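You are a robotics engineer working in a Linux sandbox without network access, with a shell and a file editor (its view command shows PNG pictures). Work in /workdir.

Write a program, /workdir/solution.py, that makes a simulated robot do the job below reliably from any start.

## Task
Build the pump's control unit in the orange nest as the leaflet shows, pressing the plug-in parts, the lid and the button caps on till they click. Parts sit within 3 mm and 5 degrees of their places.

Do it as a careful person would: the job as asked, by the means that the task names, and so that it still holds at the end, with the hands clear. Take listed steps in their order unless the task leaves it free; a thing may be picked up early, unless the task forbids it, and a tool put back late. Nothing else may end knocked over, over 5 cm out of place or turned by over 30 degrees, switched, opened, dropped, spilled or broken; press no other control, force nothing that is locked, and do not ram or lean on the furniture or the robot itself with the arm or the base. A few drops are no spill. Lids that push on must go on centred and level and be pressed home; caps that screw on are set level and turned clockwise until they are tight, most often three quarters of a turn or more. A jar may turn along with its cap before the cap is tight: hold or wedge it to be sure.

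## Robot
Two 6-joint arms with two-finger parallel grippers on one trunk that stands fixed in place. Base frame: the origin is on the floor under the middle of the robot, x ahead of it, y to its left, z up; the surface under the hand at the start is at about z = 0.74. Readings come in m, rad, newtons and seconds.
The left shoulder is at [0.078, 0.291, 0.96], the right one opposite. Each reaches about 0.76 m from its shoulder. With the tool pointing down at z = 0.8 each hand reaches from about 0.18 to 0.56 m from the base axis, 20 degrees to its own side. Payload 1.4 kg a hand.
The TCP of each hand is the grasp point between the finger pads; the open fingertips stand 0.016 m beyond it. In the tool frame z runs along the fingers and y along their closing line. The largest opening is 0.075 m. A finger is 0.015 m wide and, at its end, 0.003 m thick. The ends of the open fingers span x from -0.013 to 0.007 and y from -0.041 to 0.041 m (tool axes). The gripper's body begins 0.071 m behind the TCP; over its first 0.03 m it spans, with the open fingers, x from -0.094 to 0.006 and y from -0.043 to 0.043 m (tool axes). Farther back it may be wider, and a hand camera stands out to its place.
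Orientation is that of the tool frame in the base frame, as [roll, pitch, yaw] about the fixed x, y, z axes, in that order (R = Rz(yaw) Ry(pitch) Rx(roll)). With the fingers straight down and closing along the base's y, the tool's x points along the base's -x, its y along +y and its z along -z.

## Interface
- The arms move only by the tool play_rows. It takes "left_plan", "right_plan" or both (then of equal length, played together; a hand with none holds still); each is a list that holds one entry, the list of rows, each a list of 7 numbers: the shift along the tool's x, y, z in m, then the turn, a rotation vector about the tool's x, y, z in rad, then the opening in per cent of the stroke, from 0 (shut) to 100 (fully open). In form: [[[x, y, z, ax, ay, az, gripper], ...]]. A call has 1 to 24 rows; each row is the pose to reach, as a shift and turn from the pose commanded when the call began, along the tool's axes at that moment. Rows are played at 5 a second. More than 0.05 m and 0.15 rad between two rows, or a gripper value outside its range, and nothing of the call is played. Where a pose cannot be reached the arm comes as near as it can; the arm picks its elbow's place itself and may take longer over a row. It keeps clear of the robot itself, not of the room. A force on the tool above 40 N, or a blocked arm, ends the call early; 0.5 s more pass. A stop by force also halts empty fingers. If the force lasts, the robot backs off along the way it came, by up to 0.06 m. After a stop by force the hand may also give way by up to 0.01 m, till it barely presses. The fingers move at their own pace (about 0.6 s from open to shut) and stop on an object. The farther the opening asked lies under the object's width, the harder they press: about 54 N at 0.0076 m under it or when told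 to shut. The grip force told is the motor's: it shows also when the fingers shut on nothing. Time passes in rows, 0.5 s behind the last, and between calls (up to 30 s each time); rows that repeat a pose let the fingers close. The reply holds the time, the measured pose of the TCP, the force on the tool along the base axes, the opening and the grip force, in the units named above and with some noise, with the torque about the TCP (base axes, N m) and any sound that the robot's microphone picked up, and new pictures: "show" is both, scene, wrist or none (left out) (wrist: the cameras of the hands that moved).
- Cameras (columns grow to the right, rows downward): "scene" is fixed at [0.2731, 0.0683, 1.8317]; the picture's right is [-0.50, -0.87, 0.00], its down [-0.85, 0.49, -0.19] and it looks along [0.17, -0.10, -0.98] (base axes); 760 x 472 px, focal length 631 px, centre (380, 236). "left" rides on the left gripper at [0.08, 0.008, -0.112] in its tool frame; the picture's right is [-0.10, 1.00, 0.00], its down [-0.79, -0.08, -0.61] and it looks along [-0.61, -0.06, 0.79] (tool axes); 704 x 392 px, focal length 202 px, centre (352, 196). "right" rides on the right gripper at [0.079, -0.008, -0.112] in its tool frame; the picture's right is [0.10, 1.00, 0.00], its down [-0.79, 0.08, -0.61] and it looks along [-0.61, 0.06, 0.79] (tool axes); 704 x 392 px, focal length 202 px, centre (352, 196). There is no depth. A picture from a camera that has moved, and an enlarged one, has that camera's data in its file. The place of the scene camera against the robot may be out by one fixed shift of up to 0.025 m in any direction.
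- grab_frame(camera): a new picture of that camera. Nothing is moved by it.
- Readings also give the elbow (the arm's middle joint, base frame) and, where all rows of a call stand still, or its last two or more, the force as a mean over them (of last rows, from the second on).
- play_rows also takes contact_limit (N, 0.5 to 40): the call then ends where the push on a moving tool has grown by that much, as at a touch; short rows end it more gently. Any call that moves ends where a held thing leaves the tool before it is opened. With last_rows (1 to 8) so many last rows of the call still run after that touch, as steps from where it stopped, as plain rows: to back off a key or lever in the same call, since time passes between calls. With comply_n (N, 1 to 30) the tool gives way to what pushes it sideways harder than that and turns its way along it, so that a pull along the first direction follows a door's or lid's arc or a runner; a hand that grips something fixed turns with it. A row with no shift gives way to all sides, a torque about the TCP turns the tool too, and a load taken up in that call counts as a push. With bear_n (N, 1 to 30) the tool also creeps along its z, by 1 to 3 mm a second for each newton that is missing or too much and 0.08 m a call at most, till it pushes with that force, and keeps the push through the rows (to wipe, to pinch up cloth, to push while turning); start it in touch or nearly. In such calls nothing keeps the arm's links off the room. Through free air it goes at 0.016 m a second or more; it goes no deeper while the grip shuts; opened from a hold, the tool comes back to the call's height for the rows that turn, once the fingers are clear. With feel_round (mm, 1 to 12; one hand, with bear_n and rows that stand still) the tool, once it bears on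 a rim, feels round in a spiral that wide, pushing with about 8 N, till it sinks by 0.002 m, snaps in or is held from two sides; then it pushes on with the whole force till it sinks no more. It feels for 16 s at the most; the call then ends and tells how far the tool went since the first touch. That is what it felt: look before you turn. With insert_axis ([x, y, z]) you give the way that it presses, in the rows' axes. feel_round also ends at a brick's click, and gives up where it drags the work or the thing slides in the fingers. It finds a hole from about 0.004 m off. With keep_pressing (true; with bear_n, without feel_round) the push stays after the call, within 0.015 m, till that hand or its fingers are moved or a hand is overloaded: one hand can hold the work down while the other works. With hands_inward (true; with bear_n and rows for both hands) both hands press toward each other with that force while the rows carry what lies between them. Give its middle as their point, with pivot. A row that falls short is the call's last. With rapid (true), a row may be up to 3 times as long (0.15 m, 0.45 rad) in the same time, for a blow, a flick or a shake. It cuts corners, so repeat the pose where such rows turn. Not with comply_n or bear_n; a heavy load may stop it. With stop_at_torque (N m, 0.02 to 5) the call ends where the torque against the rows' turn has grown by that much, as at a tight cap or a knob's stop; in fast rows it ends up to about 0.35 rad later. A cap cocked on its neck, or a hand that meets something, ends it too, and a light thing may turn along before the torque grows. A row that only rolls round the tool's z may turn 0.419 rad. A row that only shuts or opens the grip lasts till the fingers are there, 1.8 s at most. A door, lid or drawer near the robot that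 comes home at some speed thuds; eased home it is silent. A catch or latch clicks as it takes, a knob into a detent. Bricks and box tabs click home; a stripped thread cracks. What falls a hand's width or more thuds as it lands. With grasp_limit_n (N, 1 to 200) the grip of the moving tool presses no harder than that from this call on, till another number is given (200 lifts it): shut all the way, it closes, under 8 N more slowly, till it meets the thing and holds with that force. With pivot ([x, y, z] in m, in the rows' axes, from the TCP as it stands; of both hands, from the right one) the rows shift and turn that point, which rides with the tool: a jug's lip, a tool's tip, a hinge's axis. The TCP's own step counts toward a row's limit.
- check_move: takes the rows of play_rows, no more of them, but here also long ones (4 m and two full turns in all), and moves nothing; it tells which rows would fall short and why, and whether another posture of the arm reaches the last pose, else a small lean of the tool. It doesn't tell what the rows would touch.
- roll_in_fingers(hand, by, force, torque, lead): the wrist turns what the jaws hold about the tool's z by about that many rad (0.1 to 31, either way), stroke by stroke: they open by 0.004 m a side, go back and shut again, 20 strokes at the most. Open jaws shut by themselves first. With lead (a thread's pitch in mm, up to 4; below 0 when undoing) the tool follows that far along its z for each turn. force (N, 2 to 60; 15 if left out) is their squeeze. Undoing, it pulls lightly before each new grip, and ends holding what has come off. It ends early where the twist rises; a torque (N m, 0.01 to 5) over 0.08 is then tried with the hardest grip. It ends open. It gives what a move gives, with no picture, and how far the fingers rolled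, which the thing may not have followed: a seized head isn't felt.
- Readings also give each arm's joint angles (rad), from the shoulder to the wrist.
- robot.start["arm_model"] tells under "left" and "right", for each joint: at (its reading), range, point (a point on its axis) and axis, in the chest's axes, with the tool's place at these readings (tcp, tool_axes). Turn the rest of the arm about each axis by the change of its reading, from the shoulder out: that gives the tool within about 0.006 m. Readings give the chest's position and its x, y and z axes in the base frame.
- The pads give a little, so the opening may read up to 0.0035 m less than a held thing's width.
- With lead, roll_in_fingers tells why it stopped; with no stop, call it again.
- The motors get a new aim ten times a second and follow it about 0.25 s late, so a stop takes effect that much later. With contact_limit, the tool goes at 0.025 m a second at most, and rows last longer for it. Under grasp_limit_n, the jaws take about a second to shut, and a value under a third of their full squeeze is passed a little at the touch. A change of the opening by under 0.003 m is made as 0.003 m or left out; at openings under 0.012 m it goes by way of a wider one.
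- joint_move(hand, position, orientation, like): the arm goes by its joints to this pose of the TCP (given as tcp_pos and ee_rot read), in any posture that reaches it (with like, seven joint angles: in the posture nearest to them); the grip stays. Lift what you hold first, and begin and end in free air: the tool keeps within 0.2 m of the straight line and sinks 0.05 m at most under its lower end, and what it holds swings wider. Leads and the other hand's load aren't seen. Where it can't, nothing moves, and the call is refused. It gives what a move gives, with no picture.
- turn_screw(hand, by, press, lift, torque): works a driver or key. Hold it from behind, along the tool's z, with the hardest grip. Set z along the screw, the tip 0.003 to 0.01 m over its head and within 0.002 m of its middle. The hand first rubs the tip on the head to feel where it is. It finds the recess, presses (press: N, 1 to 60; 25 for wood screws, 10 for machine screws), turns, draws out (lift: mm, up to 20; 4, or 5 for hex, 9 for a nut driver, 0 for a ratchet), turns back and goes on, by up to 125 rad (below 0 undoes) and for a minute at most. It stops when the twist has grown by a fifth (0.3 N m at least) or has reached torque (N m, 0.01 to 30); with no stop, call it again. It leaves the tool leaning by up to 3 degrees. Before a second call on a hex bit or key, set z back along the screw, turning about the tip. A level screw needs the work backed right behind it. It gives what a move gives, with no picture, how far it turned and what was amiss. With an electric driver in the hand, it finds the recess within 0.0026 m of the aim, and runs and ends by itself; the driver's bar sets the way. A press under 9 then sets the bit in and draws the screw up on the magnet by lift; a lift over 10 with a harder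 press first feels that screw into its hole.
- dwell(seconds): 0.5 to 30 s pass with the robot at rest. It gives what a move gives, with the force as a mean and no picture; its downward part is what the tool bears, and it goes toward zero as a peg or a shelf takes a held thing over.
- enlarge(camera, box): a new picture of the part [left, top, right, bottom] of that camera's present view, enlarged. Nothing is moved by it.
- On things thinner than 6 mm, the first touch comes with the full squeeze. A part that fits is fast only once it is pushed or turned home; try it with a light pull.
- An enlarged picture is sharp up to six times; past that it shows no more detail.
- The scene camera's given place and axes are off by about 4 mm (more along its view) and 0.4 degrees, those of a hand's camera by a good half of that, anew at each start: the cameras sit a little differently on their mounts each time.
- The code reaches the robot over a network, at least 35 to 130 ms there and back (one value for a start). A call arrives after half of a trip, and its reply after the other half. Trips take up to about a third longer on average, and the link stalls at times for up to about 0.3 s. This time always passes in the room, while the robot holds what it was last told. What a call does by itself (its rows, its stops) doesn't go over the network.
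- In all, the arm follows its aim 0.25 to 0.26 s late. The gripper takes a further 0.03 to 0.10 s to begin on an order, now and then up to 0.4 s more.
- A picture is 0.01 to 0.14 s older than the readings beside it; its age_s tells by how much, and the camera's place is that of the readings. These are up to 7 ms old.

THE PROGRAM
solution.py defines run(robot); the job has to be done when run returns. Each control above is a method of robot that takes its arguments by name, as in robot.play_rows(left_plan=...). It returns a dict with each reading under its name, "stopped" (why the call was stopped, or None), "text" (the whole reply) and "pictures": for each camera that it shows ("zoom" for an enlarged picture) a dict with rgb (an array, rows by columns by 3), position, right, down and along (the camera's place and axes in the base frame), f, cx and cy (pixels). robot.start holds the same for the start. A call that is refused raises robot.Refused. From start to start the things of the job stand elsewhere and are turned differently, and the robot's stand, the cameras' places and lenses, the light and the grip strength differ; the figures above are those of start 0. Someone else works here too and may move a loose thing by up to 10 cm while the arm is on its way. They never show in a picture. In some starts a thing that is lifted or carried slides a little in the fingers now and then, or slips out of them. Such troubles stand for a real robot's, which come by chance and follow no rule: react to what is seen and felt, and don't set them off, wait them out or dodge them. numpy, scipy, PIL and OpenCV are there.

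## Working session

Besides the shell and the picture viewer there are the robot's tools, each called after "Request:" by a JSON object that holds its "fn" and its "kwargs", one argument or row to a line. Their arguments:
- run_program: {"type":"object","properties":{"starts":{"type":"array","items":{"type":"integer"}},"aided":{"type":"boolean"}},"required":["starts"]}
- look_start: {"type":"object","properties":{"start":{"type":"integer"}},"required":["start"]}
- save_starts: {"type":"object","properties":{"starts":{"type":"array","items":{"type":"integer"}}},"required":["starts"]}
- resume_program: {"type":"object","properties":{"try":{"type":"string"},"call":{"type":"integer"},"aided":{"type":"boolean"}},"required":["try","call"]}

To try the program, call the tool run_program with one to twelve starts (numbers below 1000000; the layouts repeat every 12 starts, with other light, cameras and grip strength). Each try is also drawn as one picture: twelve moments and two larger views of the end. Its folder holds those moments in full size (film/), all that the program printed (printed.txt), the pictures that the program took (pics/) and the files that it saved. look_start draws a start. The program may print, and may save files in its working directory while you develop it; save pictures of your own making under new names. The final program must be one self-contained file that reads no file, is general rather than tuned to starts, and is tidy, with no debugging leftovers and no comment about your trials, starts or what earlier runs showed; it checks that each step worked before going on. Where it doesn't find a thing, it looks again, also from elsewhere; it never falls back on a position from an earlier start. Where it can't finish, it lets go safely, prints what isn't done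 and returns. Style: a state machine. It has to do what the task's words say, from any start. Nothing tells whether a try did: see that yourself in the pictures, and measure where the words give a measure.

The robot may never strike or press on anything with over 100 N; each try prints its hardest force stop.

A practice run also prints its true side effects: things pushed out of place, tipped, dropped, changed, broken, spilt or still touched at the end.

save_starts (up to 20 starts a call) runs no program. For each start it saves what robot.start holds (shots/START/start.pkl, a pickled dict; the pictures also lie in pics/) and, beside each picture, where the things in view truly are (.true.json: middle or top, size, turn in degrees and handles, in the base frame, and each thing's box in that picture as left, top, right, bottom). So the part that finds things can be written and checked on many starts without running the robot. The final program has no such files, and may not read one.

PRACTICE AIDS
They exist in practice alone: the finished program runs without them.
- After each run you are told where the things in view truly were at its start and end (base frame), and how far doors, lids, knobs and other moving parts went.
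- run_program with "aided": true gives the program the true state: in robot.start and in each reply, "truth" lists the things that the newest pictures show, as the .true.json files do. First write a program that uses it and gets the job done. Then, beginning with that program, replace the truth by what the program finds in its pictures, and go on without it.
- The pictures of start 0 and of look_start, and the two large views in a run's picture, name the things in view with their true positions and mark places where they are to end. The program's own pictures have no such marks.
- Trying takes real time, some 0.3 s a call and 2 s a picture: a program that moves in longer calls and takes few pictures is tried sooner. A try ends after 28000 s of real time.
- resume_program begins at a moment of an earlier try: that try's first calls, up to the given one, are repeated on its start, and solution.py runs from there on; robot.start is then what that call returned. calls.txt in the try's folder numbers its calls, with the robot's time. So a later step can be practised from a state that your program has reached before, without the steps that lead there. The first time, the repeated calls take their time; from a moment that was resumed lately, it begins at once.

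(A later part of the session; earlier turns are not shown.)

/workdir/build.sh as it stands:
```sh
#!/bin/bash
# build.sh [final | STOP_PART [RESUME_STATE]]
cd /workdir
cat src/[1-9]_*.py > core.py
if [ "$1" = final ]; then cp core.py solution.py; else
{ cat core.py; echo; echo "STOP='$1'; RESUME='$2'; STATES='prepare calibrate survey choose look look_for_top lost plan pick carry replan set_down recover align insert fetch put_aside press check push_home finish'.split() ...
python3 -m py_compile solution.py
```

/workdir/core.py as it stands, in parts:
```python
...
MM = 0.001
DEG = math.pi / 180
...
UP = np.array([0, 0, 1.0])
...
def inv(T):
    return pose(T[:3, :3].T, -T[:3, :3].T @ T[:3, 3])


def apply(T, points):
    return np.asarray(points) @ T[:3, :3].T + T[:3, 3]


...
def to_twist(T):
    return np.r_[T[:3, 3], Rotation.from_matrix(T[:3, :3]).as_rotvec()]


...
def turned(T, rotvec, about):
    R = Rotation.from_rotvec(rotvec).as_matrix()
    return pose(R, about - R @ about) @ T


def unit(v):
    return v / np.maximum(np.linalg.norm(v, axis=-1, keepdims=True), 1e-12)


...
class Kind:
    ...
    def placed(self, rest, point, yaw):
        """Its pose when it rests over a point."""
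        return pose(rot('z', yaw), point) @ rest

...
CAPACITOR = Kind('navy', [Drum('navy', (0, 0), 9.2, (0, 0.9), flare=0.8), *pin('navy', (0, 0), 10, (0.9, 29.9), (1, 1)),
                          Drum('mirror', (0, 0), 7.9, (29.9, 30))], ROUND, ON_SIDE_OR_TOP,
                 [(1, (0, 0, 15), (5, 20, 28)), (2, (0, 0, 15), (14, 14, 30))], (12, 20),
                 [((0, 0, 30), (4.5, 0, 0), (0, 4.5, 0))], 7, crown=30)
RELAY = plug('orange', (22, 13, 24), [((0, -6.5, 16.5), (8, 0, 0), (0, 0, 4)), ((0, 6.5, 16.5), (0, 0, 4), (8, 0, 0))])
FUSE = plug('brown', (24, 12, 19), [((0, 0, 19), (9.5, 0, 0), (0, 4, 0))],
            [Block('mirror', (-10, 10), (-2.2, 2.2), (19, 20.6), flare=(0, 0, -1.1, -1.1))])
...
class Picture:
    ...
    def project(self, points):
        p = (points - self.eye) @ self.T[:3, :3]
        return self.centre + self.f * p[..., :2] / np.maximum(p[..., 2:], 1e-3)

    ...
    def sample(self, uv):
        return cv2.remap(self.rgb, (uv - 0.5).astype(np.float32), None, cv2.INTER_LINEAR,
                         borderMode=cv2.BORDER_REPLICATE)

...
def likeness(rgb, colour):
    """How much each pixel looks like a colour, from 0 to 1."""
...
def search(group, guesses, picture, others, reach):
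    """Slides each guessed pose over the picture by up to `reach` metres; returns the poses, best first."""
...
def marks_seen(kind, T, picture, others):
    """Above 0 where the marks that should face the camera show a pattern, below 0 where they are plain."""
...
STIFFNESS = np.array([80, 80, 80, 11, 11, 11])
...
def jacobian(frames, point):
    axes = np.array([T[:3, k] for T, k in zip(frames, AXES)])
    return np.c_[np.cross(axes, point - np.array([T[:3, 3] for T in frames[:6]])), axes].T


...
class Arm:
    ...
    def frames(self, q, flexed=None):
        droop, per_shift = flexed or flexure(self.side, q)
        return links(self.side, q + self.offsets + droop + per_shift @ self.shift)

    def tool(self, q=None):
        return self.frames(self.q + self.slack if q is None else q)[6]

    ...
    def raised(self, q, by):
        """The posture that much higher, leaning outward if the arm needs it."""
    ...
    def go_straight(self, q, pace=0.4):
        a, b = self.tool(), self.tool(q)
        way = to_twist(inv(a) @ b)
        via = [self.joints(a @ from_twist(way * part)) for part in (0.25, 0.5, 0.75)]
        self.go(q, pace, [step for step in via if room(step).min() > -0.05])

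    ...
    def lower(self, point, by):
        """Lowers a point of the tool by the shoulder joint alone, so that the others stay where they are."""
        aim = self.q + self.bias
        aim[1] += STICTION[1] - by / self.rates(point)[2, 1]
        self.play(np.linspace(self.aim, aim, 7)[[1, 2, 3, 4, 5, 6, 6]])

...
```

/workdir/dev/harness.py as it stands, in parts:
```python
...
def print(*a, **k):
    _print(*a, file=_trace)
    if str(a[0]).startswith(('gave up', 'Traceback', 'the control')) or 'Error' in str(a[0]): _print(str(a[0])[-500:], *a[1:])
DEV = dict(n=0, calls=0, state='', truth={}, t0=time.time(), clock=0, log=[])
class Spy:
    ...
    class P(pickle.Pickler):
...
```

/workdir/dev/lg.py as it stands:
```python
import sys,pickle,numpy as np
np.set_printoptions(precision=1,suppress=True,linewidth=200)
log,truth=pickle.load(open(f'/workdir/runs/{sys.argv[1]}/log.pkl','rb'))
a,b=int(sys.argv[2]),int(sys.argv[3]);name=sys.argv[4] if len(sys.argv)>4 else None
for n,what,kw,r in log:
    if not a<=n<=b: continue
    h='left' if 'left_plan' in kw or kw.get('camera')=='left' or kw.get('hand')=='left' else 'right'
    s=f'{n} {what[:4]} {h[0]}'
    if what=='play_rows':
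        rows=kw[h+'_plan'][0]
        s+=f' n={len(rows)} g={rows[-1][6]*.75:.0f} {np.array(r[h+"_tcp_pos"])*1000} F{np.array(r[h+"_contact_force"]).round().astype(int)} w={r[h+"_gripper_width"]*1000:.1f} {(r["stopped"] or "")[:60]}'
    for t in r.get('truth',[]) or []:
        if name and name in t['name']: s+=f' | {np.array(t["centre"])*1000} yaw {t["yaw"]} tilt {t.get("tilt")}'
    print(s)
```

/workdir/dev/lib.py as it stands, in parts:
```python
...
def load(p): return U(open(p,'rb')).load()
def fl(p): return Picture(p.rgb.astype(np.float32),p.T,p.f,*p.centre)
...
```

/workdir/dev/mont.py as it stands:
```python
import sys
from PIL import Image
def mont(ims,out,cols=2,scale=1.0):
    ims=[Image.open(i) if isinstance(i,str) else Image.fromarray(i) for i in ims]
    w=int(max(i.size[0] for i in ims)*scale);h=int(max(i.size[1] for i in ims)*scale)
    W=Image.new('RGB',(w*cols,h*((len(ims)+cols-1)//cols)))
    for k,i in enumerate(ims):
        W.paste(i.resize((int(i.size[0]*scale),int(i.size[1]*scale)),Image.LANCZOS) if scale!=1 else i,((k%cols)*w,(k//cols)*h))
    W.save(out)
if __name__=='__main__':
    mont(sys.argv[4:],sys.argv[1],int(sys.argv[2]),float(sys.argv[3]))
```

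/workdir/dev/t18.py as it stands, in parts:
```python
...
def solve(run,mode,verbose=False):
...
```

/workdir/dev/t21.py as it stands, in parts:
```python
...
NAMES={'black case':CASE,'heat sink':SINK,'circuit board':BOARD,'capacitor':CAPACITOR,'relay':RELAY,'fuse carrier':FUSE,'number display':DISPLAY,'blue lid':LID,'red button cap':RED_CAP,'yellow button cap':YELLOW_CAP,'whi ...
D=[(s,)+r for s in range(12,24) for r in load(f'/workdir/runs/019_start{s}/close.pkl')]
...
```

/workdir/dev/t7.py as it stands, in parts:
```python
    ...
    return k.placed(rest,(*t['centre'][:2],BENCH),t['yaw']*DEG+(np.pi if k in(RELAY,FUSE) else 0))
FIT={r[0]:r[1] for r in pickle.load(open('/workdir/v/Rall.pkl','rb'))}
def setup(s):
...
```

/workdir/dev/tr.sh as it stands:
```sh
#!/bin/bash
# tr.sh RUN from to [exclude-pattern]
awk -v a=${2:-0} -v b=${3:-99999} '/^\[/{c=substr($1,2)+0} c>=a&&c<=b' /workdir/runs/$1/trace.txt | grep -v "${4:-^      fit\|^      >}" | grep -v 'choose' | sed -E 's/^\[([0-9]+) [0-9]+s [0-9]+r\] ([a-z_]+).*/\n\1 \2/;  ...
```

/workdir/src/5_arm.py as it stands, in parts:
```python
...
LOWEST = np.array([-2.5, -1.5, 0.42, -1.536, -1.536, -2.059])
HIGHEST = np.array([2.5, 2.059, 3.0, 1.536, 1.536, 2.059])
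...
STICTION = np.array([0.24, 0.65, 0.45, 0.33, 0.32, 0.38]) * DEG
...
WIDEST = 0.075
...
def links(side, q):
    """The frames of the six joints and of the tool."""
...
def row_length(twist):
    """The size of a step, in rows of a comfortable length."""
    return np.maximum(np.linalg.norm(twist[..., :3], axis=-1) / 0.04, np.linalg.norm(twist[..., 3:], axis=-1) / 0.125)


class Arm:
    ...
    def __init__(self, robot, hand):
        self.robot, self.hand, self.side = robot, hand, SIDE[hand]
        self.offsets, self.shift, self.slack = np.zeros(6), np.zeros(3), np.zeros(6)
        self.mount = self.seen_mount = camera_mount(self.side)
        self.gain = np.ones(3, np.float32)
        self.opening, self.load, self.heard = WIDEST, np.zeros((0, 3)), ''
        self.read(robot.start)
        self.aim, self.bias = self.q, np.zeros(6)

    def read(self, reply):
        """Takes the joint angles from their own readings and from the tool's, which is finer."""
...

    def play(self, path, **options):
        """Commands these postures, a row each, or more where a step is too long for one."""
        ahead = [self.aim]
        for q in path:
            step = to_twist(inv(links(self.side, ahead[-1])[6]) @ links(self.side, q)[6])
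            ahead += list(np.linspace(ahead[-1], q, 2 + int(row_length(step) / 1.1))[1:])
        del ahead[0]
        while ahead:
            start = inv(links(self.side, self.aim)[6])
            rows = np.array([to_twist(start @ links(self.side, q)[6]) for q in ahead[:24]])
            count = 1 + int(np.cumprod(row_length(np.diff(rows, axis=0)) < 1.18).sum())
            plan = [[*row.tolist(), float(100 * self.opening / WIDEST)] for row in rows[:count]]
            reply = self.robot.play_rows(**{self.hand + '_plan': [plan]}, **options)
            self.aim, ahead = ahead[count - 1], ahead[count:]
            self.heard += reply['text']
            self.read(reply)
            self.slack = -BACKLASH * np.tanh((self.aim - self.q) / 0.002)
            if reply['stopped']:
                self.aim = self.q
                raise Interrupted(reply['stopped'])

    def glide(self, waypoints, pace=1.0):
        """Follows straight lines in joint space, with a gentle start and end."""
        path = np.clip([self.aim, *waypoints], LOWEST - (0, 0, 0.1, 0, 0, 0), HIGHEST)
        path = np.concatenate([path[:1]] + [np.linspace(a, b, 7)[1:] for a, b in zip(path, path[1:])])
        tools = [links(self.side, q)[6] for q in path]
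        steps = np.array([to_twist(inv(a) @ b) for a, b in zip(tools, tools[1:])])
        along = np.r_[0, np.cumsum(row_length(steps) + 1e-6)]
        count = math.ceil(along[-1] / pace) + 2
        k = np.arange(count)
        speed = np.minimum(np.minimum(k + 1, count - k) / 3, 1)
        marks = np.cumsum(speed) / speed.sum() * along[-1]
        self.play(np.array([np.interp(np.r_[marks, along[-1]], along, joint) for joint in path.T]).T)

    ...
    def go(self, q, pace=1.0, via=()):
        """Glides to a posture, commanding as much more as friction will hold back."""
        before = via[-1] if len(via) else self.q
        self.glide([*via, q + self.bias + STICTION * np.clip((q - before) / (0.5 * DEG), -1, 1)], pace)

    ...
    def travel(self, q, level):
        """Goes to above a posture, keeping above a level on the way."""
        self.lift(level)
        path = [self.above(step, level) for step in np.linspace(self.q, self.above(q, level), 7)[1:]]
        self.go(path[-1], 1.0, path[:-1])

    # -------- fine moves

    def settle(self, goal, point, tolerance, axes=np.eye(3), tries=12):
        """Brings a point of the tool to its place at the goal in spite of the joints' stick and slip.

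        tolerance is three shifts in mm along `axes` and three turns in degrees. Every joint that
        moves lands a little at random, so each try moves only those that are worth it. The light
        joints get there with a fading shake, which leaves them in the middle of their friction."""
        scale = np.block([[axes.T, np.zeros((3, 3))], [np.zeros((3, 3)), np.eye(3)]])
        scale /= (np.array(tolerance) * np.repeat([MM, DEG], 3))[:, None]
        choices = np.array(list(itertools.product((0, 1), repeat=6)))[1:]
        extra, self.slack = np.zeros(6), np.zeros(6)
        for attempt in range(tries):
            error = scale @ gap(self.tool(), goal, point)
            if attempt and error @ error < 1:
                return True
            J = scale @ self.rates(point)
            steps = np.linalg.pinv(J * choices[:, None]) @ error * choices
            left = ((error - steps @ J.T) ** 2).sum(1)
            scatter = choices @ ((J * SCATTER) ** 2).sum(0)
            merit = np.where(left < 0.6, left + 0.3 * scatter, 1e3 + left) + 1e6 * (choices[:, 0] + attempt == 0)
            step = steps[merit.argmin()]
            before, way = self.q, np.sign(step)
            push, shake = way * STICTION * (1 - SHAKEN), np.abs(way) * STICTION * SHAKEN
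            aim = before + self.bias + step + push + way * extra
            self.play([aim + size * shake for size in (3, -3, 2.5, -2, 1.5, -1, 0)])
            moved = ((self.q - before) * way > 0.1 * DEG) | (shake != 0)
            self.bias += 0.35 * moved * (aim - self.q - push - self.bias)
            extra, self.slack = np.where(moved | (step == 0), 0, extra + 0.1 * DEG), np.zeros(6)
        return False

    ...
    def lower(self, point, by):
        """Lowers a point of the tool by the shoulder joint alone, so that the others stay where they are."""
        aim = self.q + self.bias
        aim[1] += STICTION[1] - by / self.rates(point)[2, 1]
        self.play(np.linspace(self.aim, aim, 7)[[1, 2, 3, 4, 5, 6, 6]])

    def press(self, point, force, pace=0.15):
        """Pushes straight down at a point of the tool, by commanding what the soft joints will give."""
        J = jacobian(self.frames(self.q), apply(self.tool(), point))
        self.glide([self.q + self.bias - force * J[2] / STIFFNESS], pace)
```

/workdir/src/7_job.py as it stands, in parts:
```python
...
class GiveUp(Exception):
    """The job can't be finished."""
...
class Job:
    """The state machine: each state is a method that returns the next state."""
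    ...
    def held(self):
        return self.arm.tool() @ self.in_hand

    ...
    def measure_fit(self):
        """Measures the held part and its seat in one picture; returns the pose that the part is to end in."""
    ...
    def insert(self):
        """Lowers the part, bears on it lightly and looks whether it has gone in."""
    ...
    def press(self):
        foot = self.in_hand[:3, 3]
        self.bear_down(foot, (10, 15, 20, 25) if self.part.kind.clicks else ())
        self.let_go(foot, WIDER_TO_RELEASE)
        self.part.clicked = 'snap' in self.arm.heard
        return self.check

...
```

View /workdir/v/o.png

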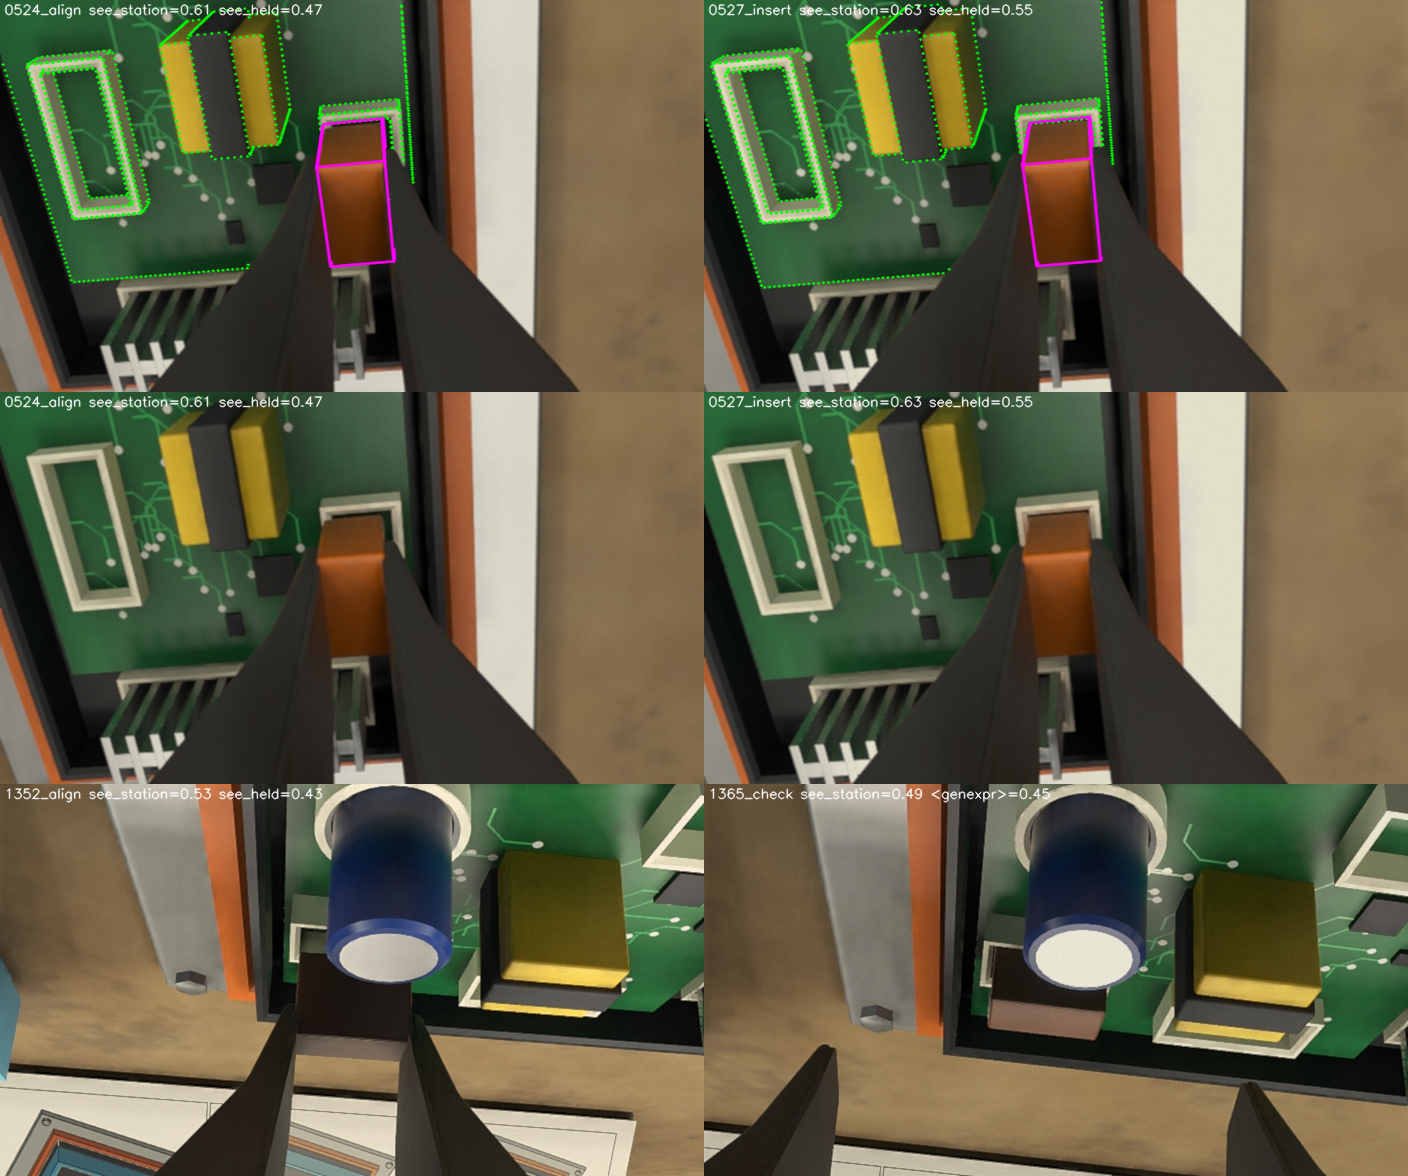

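```bash
cd /workdir; cp -r src /workdir/v/src_ctx5; sed -n '/^def frame/,/^def cast/p' src/2_solid.py | head -30; python3 - <<'EOF'
p='src/5_arm.py';s=open(p).read()
s=s.replace("        self.aim, self.bias = self.q, np.zeros(6)\n","        self.aim = self.q\n")
a=s.index('        ahead = [self.aim]\n');b=s.index("            self.heard += reply['text']")
s=s[:a]+"""        ahead = list(np.clip(path, LOWEST - (0, 0, 0.05, 0, 0, 0), HIGHEST))
        while ahead:
            start, rows = inv(links(self.side, self.aim)[6]), [np.zeros(6)]
            while ahead and len(rows) <= 24 and np.linalg.norm(rows[-1][3:]) < 2:
                row = to_twist(start @ links(self.side, ahead[0])[6])
                if row_length(row - rows[-1]) > 1.18:
                    ahead.insert(0, (self.aim + ahead[0]) / 2)
                else:
                    rows.append(row)
                    self.aim = ahead.pop(0)
            plan = [[*row.tolist(), float(100 * self.opening / WIDEST)] for row in rows[1:]]
            reply = self.robot.play_rows(**{self.hand + '_plan': [plan]})
"""+s[b:]
s=s.replace("def play(self, path, **options):","def play(self, path):")
s=s.replace("        path = np.clip([self.aim, *waypoints], LOWEST - (0, 0, 0.1, 0, 0, 0), HIGHEST)\n        path = np.concatenate([path[:1]]","        path = [self.aim, *np.clip(waypoints, LOWEST - (0, 0, 0.05, 0, 0, 0), HIGHEST)]\n        path = np.concatenate([path[:1]]")
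s=s.replace("q + self.bias + STICTION * np.clip","q + STICTION * np.clip")
s=s.replace("""        self.go(path[-1], 1.0, path[:-1])
""","""        self.go(path[-1], 1.0, path[:-1])
        self.aim = self.q + np.clip(self.aim - self.q, -1.5 * STICTION, 1.5 * STICTION)
""")
s=s.replace("aim = before + self.bias + step + push + way * extra","aim = before + step + push + way * extra")
s=s.replace("self.bias += 0.35 * moved * (aim - self.q - push - self.bias)","self.aim = self.aim - 0.35 * moved * (self.aim - self.q - push)")
s=s.replace("aim = self.q + self.bias\n        aim[1]","aim = self.q.copy()\n        aim[1]")
s=s.replace("self.glide([self.q + self.bias - force","self.glide([self.q - force")
open(p,'w').write(s)
EOF
grep -n bias src/*.py; python3 dev/lg.py 022_start20 1496 1519 display | cut -c1-130; dev/tr.sh 022_start20 1496 1500 xxx
```

```text
def frame(colour, centre, inner, z, wall, chamfer=(0, 0)):
    """A rim round a rectangular (two half widths) or round (one radius) opening with a lead-in."""
    def piece(grow, z, **more):
        if len(inner) == 1:
            return Drum(colour, centre, inner[0] + grow, z, **more)
        return Block(colour, *[(c - r - grow, c + r + grow) for c, r in zip(centre, inner)], z, **more)

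    low, high = (z[0], z[1] - chamfer[1]), (z[1] - chamfer[1], z[1])
    lead_in = [piece(wall, high, hole=piece(0, high, flare=chamfer[0]))] if chamfer[1] else []
    return [piece(wall, low, hole=piece(0, low))] + lead_in


def pin(colour, centre, radius, z, chamfer):
    neck = z[1] - chamfer[1]
    return [Drum(colour, centre, radius, (z[0], neck)), Drum(colour, centre, radius, (neck, z[1]), flare=-chamfer[0])]
1496 play l n=6 g=0 [333.    7.7 793.8] F[0 0 0] w=38.9  | [332.  -1. 778.] yaw -180.0 tilt 0
1497 play l n=7 g=0 [332.6   8.  839.1] F[0 1 0] w=38.9  | [332.  -1. 824.] yaw -180.0 tilt 0
1498 play l n=16 g=0 [579.2  48.2 843.8] F[-1  1  0] w=38.9  | [592.  49. 829.] yaw -90.0 tilt 2
1499 enla l | [592.  49. 829.] yaw -90.0 tilt 2
1500 enla l | [592.  49. 829.] yaw -90.0 tilt 2
1501 play l n=7 g=0 [583.3  47.8 806.5] F[-2  2 -1] w=38.9  | [596.  49. 791.] yaw -90.0 tilt 1
1502 play l n=7 g=0 [583.9  49.1 804.2] F[-1  0  1] w=38.9  | [597.  52. 789.] yaw -90.0 tilt 1
1503 play l n=7 g=0 [583.5  49.1 802.4] F[-1  1  0] w=38.9  | [597.  52. 787.] yaw -91.0 tilt 1
1504 play l n=7 g=0 [583.5  49.2 804.2] F[ 2 -1 -1] w=38.9  | [597.  53. 788.] yaw -90.0 tilt 1
1505 play l n=7 g=0 [582.6  49.4 799.5] F[ 2 -1 -1] w=38.9  | [596.  53. 784.] yaw -90.0 tilt 1
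1506 play l n=7 g=0 [584.2  49.2 803.3] F[-1  0  0] w=38.9  | [598.  52. 788.] yaw -90.0 tilt 0
1507 play l n=7 g=0 [584.2  49.6 800.5] F[ 0 -1  1] w=38.9  | [598.  52. 784.] yaw -90.0 tilt 0
1508 play l n=7 g=0 [582.7  50.  802.3] F[ 2 -1  0] w=38.9  | [596.  53. 786.] yaw -90.0 tilt 1
1509 play l n=7 g=0 [582.6  49.8 799.2] F[1 0 0] w=38.9  | [596.  53. 783.] yaw -90.0 tilt 1
1510 play l n=7 g=0 [582.7  49.8 801.8] F[0 0 1] w=38.9  | [596.  53. 786.] yaw -90.0 tilt 1
1511 play l n=7 g=0 [582.2  49.9 801.5] F[ 3 -2  0] w=38.9  | [595.  54. 785.] yaw -91.0 tilt 1
1512 play l n=7 g=0 [583.3  50.5 802.7] F[ 2 -1 -1] w=38.9  | [597.  54. 786.] yaw -90.0 tilt 0
1513 play l n=7 g=0 [584.3  50.3 800.6] F[-1  0  0] w=38.9  | [597.  52. 785.] yaw -90.0 tilt 1
1514 play l n=7 g=0 [581.4  49.6 800.4] F[-1  0 -1] w=38.9  | [595.  52. 784.] yaw -91.0 tilt 1
1515 play l n=7 g=0 [582.5  49.1 799.9] F[ 2 -2  0] w=38.9  | [596.  53. 784.] yaw -90.0 tilt 0
1516 enla l | [596.  53. 784.] yaw -90.0 tilt 0
1517 play l n=8 g=0 [538.7  70.9 801.5] F[ 1  0 -1] w=38.9  | [555.  73. 790.] yaw -92.0 tilt 16
1518 play l n=8 g=0 [557.5  63.9 803.5] F[-11   5  12] w=38.9  | [571.  67. 792.] yaw -93.0 tilt 12
1519 play l n=7 g=0 [557.2  63.6 803.1] F[-16   7  15] w=38.9  | [572.  67. 792.] yaw -93.0 tilt 12
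|1496 carry; fit 1499 see_held/black=0.5
1499 align; off [3.3 15.8 0.3] [1.4 -1.7 0.5] gap 45.0; fit 1500 see_station/green=0.5 see_held/black=0.4; off [1.5 5.3 -0.0] [16.5 -0.6 1.7] gap 4.2; > 1523 stopped in row 5 (left hand): the force on the tool passed its limit at 40 N (the readings are from after the stop)|move interrupted: stopped in row 5 (left hand): the forc
```

```bash
cd /workdir; cat > dev/e5.py <<'EOF'

def truth_now(name):
    for k in DEV['truth']:
        if name in k:
            t = DEV['truth'][k][-1][1]; return f"{(np.array(t['centre'])*1000).round().astype(int)}y{t['yaw']:.0f}t{t.get('tilt')}"
def wiggle(arm, point, force, twist, side, cycles=4):
    J = jacobian(arm.frames(arm.q), apply(arm.tool(), point))
    aim = arm.q - force * J[2] / STIFFNESS
    turn = np.linalg.solve(J, [0, 0, 0, 0, 0, 1.0]) * twist * DEG
    path = [aim]
    for k in range(4 * cycles):
        a = k * math.pi / 2
        path.append(aim + turn * (1, 1, -1, -1)[k % 4] + side * (math.cos(a * .7) * J[0] + math.sin(a * .7) * J[1]) / STIFFNESS)
    arm.play(path + [aim, aim])
_align = Job.align
def insert(self):
    part, kind, arm = self.part, self.part.kind, self.arm
    arm.aim = arm.aim - getattr(arm, 'bias', 0); arm.bias = 0
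    offsets = [(0, 0), (1, 0), (-1, 0), (0, 1), (0, -1), (0, 0), (1, 1), (-1, -1), (1, -1), (-1, 1), (-.5, .5), (-2, 0), (0, 2), (-1, 1), (-.5, .5), (0, 0)]
    for trial, o in enumerate(offsets):
        if trial:
            part.tries['attempts'] = 0; self.correction = np.r_[o, 0] * MM; kind.play = 1.7
            _align(self)
        arm.heard, foot = '', self.in_hand[:3, 3]
        line = f'TRIAL {trial} {o} hover {truth_now("relay")}'
        arm.lower(foot, (self.held() - self.step.target)[2, 3] - kind.entry + 8 * MM)
        off = to_twist(inv(self.measure_fit()) @ self.held())
        line += f' low {truth_now("relay")} seen {np.round(off[:3] / MM, 1)} {np.round(off[3:] / DEG, 1)}'
        for force, twist, side in ((4, 3, 0), (8, 3, 0), (4, 3, 1.5)) if trial % 2 == 0 else ((8, 0, 0), (4, 0, 2), (4, 3, 0), (4, 3, 1.5)):
            if DEV['truth']['relay'][-1][1]['centre'][2] < 0.774: break
            wiggle(arm, foot, force, twist, side, 4 if twist or side else 1)
            line += f' | {force},{twist},{side}: {truth_now("relay")}'
        print(line, 'snap' in arm.heard)
        if 'snap' in arm.heard: break
        arm.press(foot, 0.5, 0.3)
        arm.go_straight(arm.raised(arm.q, 0.014), 0.2)
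    raise GiveUp('end')
Job.insert = insert
EOF
EXP=e5 ./build.sh "" /workdir/runs/022_start20/state_0524.pkl
```

```text
(no output)
```

Request:
{"fn": "resume_program", "kwargs": {
  "try": "runs/022_start20",
  "call": 524,
  "aided": true
}}

```text
start 20: the program ran to its end; ended at 1880 s after 404 calls; force stops 0; side effects: cu relay is still touched; picture: runs/023_start20/film.png
truly, at the start (base frame, m): black case middle [0.412, 0.295, 0.75], turned -25.0 degrees; heat sink middle [0.537, 0.438, 0.756], turned 140.0 degrees; circuit board middle [0.661, 0.224, 0.754], turned 15.0 degrees; capacitor middle [0.397, -0.113, 0.75], turned 143.0 degrees; relay middle [0.399, -0.023, 0.746], turned 44.0 degrees; fuse carrier middle [0.371, -0.247, 0.746], turned 122.0 degrees; number display middle [0.69, -0.335, 0.749], turned 149.0 degrees; blue lid middle [0.595, -0.152, 0.763], turned 173.0 degrees; red button cap middle [0.454, -0.352, 0.746], turned 93.0 degrees; yellow button cap middle [0.537, -0.407, 0.746], turned 90.0 degrees; white button cap middle [0.319, -0.23, 0.746], turned 63.0 degrees; white button cap middle [0.46, -0.09, 0.746], turned -110.0 degrees
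truly, at the end (base frame, m): black case middle [0.57, 0.05, 0.758], turned -90.0 degrees; heat sink middle [0.57, 0.102, 0.768], turned 89.0 degrees; circuit board middle [0.569, 0.04, 0.771], turned -90.0 degrees; capacitor middle [0.542, 0.007, 0.774], turned 162.0 degrees; relay middle [0.535, 0.065, 0.788], turned -91.0 degrees; fuse carrier middle [0.489, -0.46, 0.746], turned 91.0 degrees; number display middle [0.69, -0.335, 0.749], turned 149.0 degrees; blue lid middle [0.595, -0.152, 0.763], turned 173.0 degrees; red button cap middle [0.454, -0.352, 0.746], turned 93.0 degrees; yellow button cap middle [0.537, -0.407, 0.746], turned 90.0 degrees; white button cap middle [0.319, -0.23, 0.746], turned 63.0 degrees; white button cap middle [0.46, -0.09, 0.746], turned -110.0 degrees; leaflet middle [0.853, -0.048, 0.873], turned -92.0 degrees
gave up: end
```

```bash
cd /workdir; grep TRIAL runs/023_start20/trace.txt | sed -E 's/ +/ /g; s/\[ /[/g; s/ \]/]/g; s/ False//; s/TRIAL //'
```

```text
0 (0, 0) hover None low [537 64 778]y-90t0 seen [2. 2. 9.6] [0. -1.3 0.] | 4,3,0: [536 64 777]y-91t0 | 8,3,0: [536 64 775]y-91t0 | 4,3,1.5: [536 64 776]y-91t0
1 (1, 0) hover [538 63 783]y-91t1 low [536 63 778]y-91t1 seen [1.1 -0.3 8.5] [-0.7 -1.7 -0.4] | 8,0,0: [536 63 777]y-91t1 | 4,0,2: [536 65 777]y-91t1 | 4,3,0: [536 65 777]y-92t1 | 4,3,1.5: [535 65 777]y-92t1
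2 (-1, 0) hover [538 64 784]y-92t1 low [536 64 778]y-92t1 seen [0.9 -0.1 7.6] [0.5 -1.4 -1.8] | 4,3,0: [536 64 777]y-92t1 | 8,3,0: [536 64 775]y-92t0 | 4,3,1.5: [537 65 776]y-93t1
3 (0, 1) hover [538 65 783]y-91t1 low [538 64 780]y-91t1 seen [1.7 1.6 10.2] [0.6 -2. 0.1] | 8,0,0: [536 65 777]y-91t1 | 4,0,2: [537 64 777]y-91t1 | 4,3,0: [537 64 777]y-92t1 | 4,3,1.5: [535 64 777]y-92t1
4 (0, -1) hover [538 63 781]y-91t1 low [538 62 778]y-91t1 seen [1.7 2.8 8.7] [0.5 -0.7 -0.3] | 4,3,0: [537 62 778]y-91t1 | 8,3,0: [537 62 778]y-92t1 | 4,3,1.5: [535 63 777]y-93t0
5 (0, 0) hover [538 63 782]y-90t1 low [538 63 778]y-90t1 seen [1.3 2.3 9.] [0.5 -0.6 0.3] | 8,0,0: [538 63 778]y-90t1 | 4,0,2: [535 64 777]y-90t1 | 4,3,0: [535 64 777]y-91t0 | 4,3,1.5: [535 63 777]y-91t0
6 (1, 1) hover [539 63 784]y-91t1 low [538 64 778]y-91t1 seen [0. 2.4 8.3] [-0.1 0.1 -0.] | 4,3,0: [538 64 778]y-91t1 | 8,3,0: [538 64 778]y-92t0 | 4,3,1.5: [535 64 777]y-92t1
7 (-1, -1) hover [537 63 782]y-91t2 low [536 63 778]y-91t1 seen [1. -0.1 7.9] [1.1 -1.9 -0.5] | 8,0,0: [536 63 777]y-91t1 | 4,0,2: [536 64 777]y-91t1 | 4,3,0: [536 64 777]y-92t1 | 4,3,1.5: [535 64 777]y-92t0
8 (1, -1) hover [539 60 785]y-90t2 low [538 61 778]y-90t2 seen [2. 0.6 5.8] [0.1 -0.1 -0.] | 4,3,0: [538 60 778]y-91t2 | 8,3,0: [538 60 778]y-91t2 | 4,3,1.5: [535 64 777]y-92t2
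9 (-1, 1) hover [536 64 782]y-91t1 low [536 64 778]y-91t1 seen [1.1 -0.5 8.7] [0.4 -0.9 -0.1] | 8,0,0: [535 64 777]y-91t1 | 4,0,2: [535 65 777]y-91t0 | 4,3,0: [535 65 777]y-92t0 | 4,3,1.5: [535 64 777]y-92t0
10 (-0.5, 0.5) hover [537 63 783]y-91t1 low [536 63 778]y-91t0 seen [0.8 -0. 7.6] [0.8 -0.9 -1.] | 4,3,0: [535 63 777]y-92t0 | 8,3,0: [536 64 775]y-92t0 | 4,3,1.5: [536 64 775]y-92t1
11 (-2, 0) hover [537 64 786]y-92t1 low [536 65 778]y-92t1 seen [1.1 -0.2 8.9] [-0.6 -1.6 -0.6] | 8,0,0: [536 65 777]y-92t1 | 4,0,2: [537 65 777]y-92t1 | 4,3,0: [537 65 777]y-92t1 | 4,3,1.5: [535 65 777]y-93t1
12 (0, 2) hover [538 66 782]y-91t1 low [537 67 778]y-91t1 seen [-1.5 2.2 8.4] [0.8 0.1 -0.8] | 4,3,0: [537 66 778]y-92t1 | 8,3,0: [537 66 778]y-93t1 | 4,3,1.5: [535 65 777]y-93t0
13 (-1, 1) hover [536 65 781]y-92t1 low [535 65 778]y-92t1 seen [0.9 -0.1 7.8] [1.3 -1.3 -0.8] | 8,0,0: [535 65 776]y-92t1 | 4,0,2: [535 65 777]y-92t1 | 4,3,0: [535 65 777]y-92t1 | 4,3,1.5: [535 65 777]y-93t1
14 (-0.5, 0.5) hover [537 64 782]y-91t1 low [536 65 778]y-91t1 seen [0.9 -0.2 7.9] [1. -1.2 -0.4] | 4,3,0: [536 65 777]y-92t1 | 8,3,0: [536 65 774]y-92t1 | 4,3,1.5: [536 65 775]y-93t1
15 (0, 0) hover [540 65 784]y-90t1 low [538 65 777]y-90t0 seen [-1.1 0.9 6.2] [-0.2 0.7 1.3] | 8,0,0: [536 65 777]y-90t0 | 4,0,2: [537 65 777]y-90t0 | 4,3,0: [537 65 777]y-91t0 | 4,3,1.5: [535 65 777]y-91t1
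```

```bash
cd /workdir
grep -n 'look.*fuse' runs/022_start20/trace.txt | head; ls runs/022_start20 | grep 'fit_12[6-9]' | tr '\n' ' '; cd dev; python3 lib.py 022_start20 112r 114r 114 1269r 1276r 1287r 2>&1 | tail -1
```

```text
57:[110 246s 238r] look fuse carrier
59:[112 249s 241r] look_for_top fuse carrier
88:[152 333s 322r] look fuse carrier
fit_1267_pick.pkl fit_1276_carry.pkl fit_1285_pick.pkl fit_1294_carry.pkl fit_1295_align.pkl IndexError: list index out of range
```

```bash
cd /workdir/dev; dev=1; sed -n 55,92p ../runs/022_start20/trace.txt | grep -v choose | cut -c1-100 | tr '\n' ';'; python3 lg.py 022_start20 1264 1285 fuse | grep -v enla | cut -c1-130 | sed -n '1p;8,11p;$p'; python3 lib.py 022_start20 112r 114r 114 1267r 1276r 1285r 2>&1 | tail -1
```

```text
      fit 110 recognise/orange=0.69;[110 246s 238r] look fuse carrier;      fit 112 recognise/brown=0.67;[112 249s 241r] look_for_top fuse carrier;      fit 114 find_again/brown=0.80;[114 253s 245r] look display;      fit 116 recognise/black=0.85;[116 256s 249r] look red cap;      fit 118 recognise/red=0.87;[118 259s 252r] look yellow cap;      fit 122 recognise/yellow=0.71;[122 269s 261r] look_for_top yellow cap;      fit 125 find_again/yellow=0.00;[125 276s 266r] lost yellow cap;[127 279s 269r] look first white cap;      fit 129 recognise/white=0.76;[129 282s 272r] look second white cap;      fit 131 recognise/white=0.65;[131 285s 275r] look_for_top second white cap;      fit 135 find_again/white=0.91;[135 296s 290r] fetch fuse carrier;[135 296s 291r] pick fuse carrier;      fit 137 find_again/brown=0.56;[143 315s 305r] carry fuse carrier;[143 315s 305r] put_aside fuse carrier;[145 320s 310r] set_down fuse carrier;[152 333s 322r] look fuse carrier;      fit 154 recognise/brown=0.76;[154 334s 326r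] fetch display;1264 play l n=10 g=28 [ 298.4  446.  1048.7] F[1 1 0] w=28.0  | [ 489. -460.  746.] yaw 91.0 tilt 90
1272 play r n=4 g=0 [ 475.  -465.5  765.1] F[0 0 0] w=22.7  | [ 489. -460.  746.] yaw 91.0 tilt 90
1273 play r n=6 g=0 [ 474.7 -465.6  783.5] F[ 1  1 -1] w=22.7  | [ 489. -460.  764.] yaw 91.0 tilt 90
1274 play r n=7 g=0 [ 475.8 -465.9  836.3] F[ 0  1 -1] w=22.7  | [ 490. -460.  816.] yaw 91.0 tilt 90
1275 play r n=24 g=0 [320.1  17.6 830.8] F[-1 -2  1] w=22.7  | [337.  -2. 815.] yaw -141.0 tilt 179
1284 play r n=15 g=75 [339.2   2.7 825.9] F[1 0 0] w=74.8  | [339.  -5. 749.] yaw -144.0 tilt 180
```

View /workdir/v/o.png

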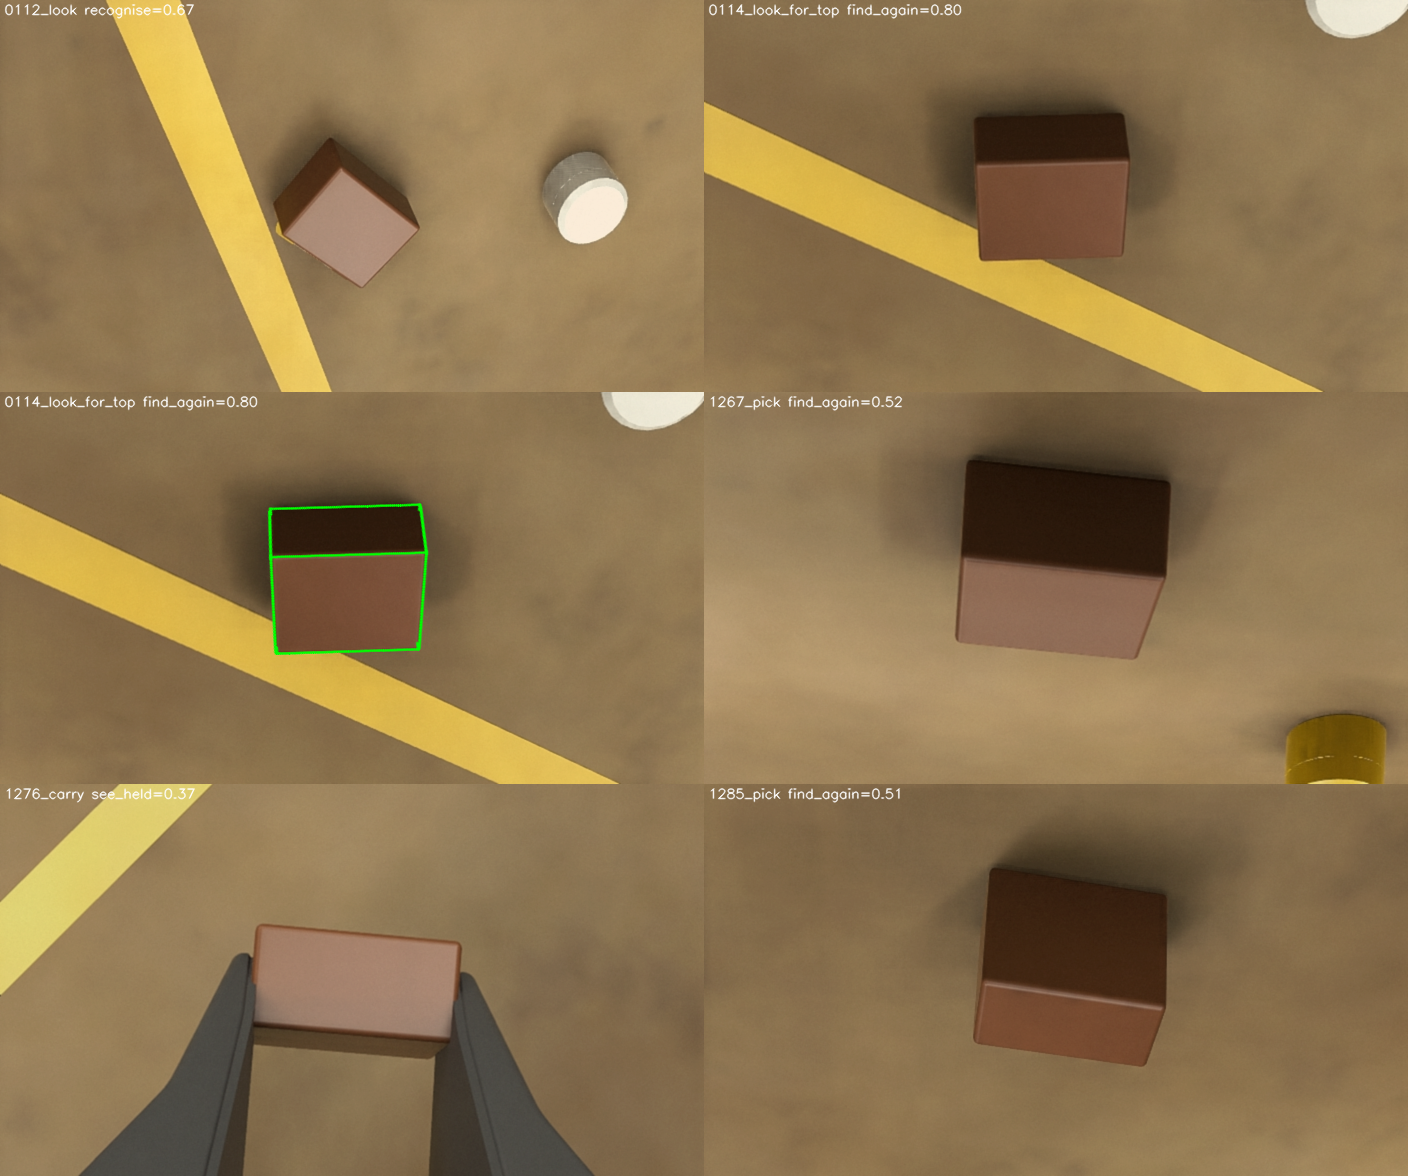

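```bash
cd /workdir/dev; python3 lg.py 022_start20 112 112 fuse;python3 lg.py 022_start20 154 154 fuse; cat > t28.py <<'EOF'
from lib import *
KN={'relay':RELAY,'fuse carrier':FUSE,'capacitor':CAPACITOR}
import re
for run in sorted(glob.glob('/workdir/runs/'+sys.argv[1]+'*')):
    log,_=pickle.load(open(run+'/log.pkl','rb'));L={l[0]:l[3] for l in log}
    out={}
    for f in sorted(glob.glob(run+'/fit_*_look*.pkl')+glob.glob(run+'/fit_*_pick.pkl')):
        n=int(re.search(r'fit_(\d+)',f).group(1));pic,fs=load(f);pic=fl(pic)
        best=max(fs,key=lambda x:x[6][1]);col=best[0][-1][0][0].colour
        name={'orange':'relay','brown':'fuse carrier','navy':'capacitor'}.get(col)
        if not name or best[6][1]<.45: continue
        t=[t for t in L[n].get('truth',[]) if t['name']==name]
        if not t: continue
        t=t[0];k=KN[name];T=best[6][0]
        if np.linalg.norm(apply(T,k.middle)-t['centre'])>.012: continue
        O=T@turned(np.eye(4),(0,math.pi,0),k.middle)
        e=marks_seen(k,T,pic,best[2]),marks_seen(k,O,pic,best[2])
        if t['tilt']<30: z=UP
        elif t['tilt']>150: z=-UP
        else: z=k.placed(k.rests[1],(0,0,0),t['yaw']*DEG+(np.pi if k in(RELAY,FUSE) else 0))[:3,2]
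        s=T[:3,2]@z
        out.setdefault(name[:4],[]).append(f'{n}{"u" if abs(z[2])>.5 else ""}:{(e[0]-e[1])*np.sign(s):.1f}'+('?' if abs(s)<.8 else ''))
    for k,v in out.items(): print(run[-2:],k,' '.join(v[:16]))
EOF
python3 t28.py 022
```

```text
112 enla r | [ 371. -247.  746.] yaw 122.0 tilt 90
154 enla r | [ 489. -460.  746.] yaw 91.0 tilt 90
14 capa 61:-0.6 147:-0.5 149:-1.0 291:-0.0 312u:1.0 337u:1.0 358u:1.0 386u:1.0 388u:1.0 421u:1.0 444u:1.0 465u:1.0 467u:1.0 495u:1.0 521u:1.0 548u:1.0
14 rela 63:-2.0 151:-1.3
14 fuse 65:1.0 153:-1.0
15 capa 72:-1.0 142:-1.0 289:-1.0 317u:1.0
15 rela 74:-2.0 144:-2.0 489:-0.1 514:-1.5 537:-1.3 559u:0.0 583u:1.7 585u:0.0 587u:0.0 589u:0.0 603u:1.7 605u:0.0 607u:0.0 609u:0.0 631u:1.5 633u:0.0
15 fuse 76:1.0 146:1.0 854:-0.8 878:1.0 880:-0.5 915:1.0 942:0.0 944:-1.0 947:-0.0 984u:1.0 1008u:1.0 1010u:1.0 1026u:1.0 1028u:1.0 1042u:1.0 1044u:1.0
18 capa 64:-0.5 66:0.2 70:-1.0 568:-0.0 590:0.0? 611u:1.0
18 rela 72:-1.4 1185:-0.2 1249:-2.0
18 fuse 74:1.0 1251:-0.0 1253:-1.0 1350:0.0 1352:-1.0 1427:-1.0 1430:-1.0
20 capa 102:-0.2 104:-0.1 108:-1.0 356:-0.0 379:-1.0?
20 rela 110:-1.5 438:-2.0 460:-1.4 481:-1.2 502u:0.0 504u:0.0
20 fuse 112:-0.0 114:1.0 137:-1.0 154:1.0 1267:-0.7 1285u:1.0
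```

```bash
cd /workdir/dev; cat > t28.py <<'EOF'
from lib import *
KN={'relay':RELAY,'fuse carrier':FUSE,'capacitor':CAPACITOR}
import re
rows=[];seen=set()
def add(tag,name,pic,T,others,t):
    k=KN[name]
    if np.linalg.norm(apply(T,k.middle)-t['centre'])>.012: return
    O=T@turned(np.eye(4),(0,math.pi,0),k.middle)
    z=UP if t['tilt']<30 else -UP if t['tilt']>150 else -k.placed(k.rests[1],(0,0,0),t['yaw']*DEG+(np.pi if k in(RELAY,FUSE) else 0))[:3,2]
    s=T[:3,2]@z
    if abs(s)<.8: return
    if s<0: T,O=O,T
    rows.append((tag,name,pic,T,O,others))
for run in sorted(glob.glob('/workdir/runs/022*')):
    log,_=pickle.load(open(run+'/log.pkl','rb'));L={l[0]:l[3] for l in log};cnt={}
    for f in sorted(glob.glob(run+'/fit_*_look*.pkl')+glob.glob(run+'/fit_*_pick.pkl')):
        n=int(re.search(r'fit_(\d+)',f).group(1));pic,fs=load(f)
        best=max(fs,key=lambda x:x[6][1]);col=best[0][-1][0][0].colour
        name={'orange':'relay','brown':'fuse carrier','navy':'capacitor'}.get(col)
        if not name or best[6][1]<.45: continue
        t=[t for t in L[n].get('truth',[]) if t['name']==name]
        if not t: continue
        key=(name,t[0]['tilt']//45);cnt[key]=cnt.get(key,0)+1
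        if cnt[key]<7: add(f'{run[-2:]}:{n}',name,pic,best[6][0],best[2],t[0])
pickle.dump(rows,open('/workdir/v/marks.pkl','wb'))
EOF
python3 t28.py; cat > t29.py <<'EOF'
from lib import *
rows=load('/workdir/v/marks.pkl')
from t21 import D,NAMES
for r in pickle.load(open('/workdir/v/Rall.pkl','rb')):
    s,n,t,pic,f,nest=D[r[0]]
    if n in('relay','fuse carrier','capacitor'):
        k=NAMES[n];T=r[1];O=T@turned(np.eye(4),(0,math.pi,0),k.middle)
        z=-k.placed(k.rests[1],(0,0,0),t['yaw']*DEG+(np.pi if k in(RELAY,FUSE) else 0))[:3,2]
        if abs(T[:3,2]@z)>.8: rows.append((f'c{s}',n,pic,*((T,O) if T[:3,2]@z>0 else (O,T)),[]))
a,b=np.meshgrid(*[np.linspace(-1,1,40)]*2)
lines={}
for tag,name,pic,T,O,others in rows:
    k=NAMES[name];pic=fl(pic)
    for cls,P in(('top',T),('bot',O)):
        for middle,u,v in k.marks:
            pts=apply(P,middle+np.outer(a,u)+np.outer(b,v));c=unit((pts-pic.eye).mean(0))@P[:3,:3]@unit(np.cross(u,v))
            if c<-.3:
                rgb=pic.sample(pic.project(pts)[None]);lo,hi=np.percentile(np.log(rgb[0]+15),(3,97),axis=0)
                im=cv2.resize(np.clip(rgb.reshape(40,40,3),0,255).astype('uint8'),(56,56))
                im=np.pad(im,((0,26),(0,2),(0,0)));cv2.putText(im,f'{(hi-lo).max():.2f}',(2,67),0,.35,(255,255,255));cv2.putText(im,f'{likeness(rgb,k.colour).mean():.1f} {-c:.1f}',(2,79),0,.35,(255,255,0))
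                lines.setdefault((name,cls),[]).append(im)
out=[]
for key in sorted(lines):
    ims=lines[key][:44];print(key,len(ims))
    for i in range(0,len(ims),22): out.append(np.concatenate(ims[i:i+22]+[ims[0]*0]*(22-len(ims[i:i+22])),1))
cv2.imwrite('/workdir/v/o.png',np.concatenate(out)[...,::-1])
EOF
python3 t29.py
```

```text
('capacitor', 'bot') 7
('capacitor', 'top') 14
('fuse carrier', 'bot') 14
('fuse carrier', 'top') 10
('relay', 'bot') 28
('relay', 'top') 28
```

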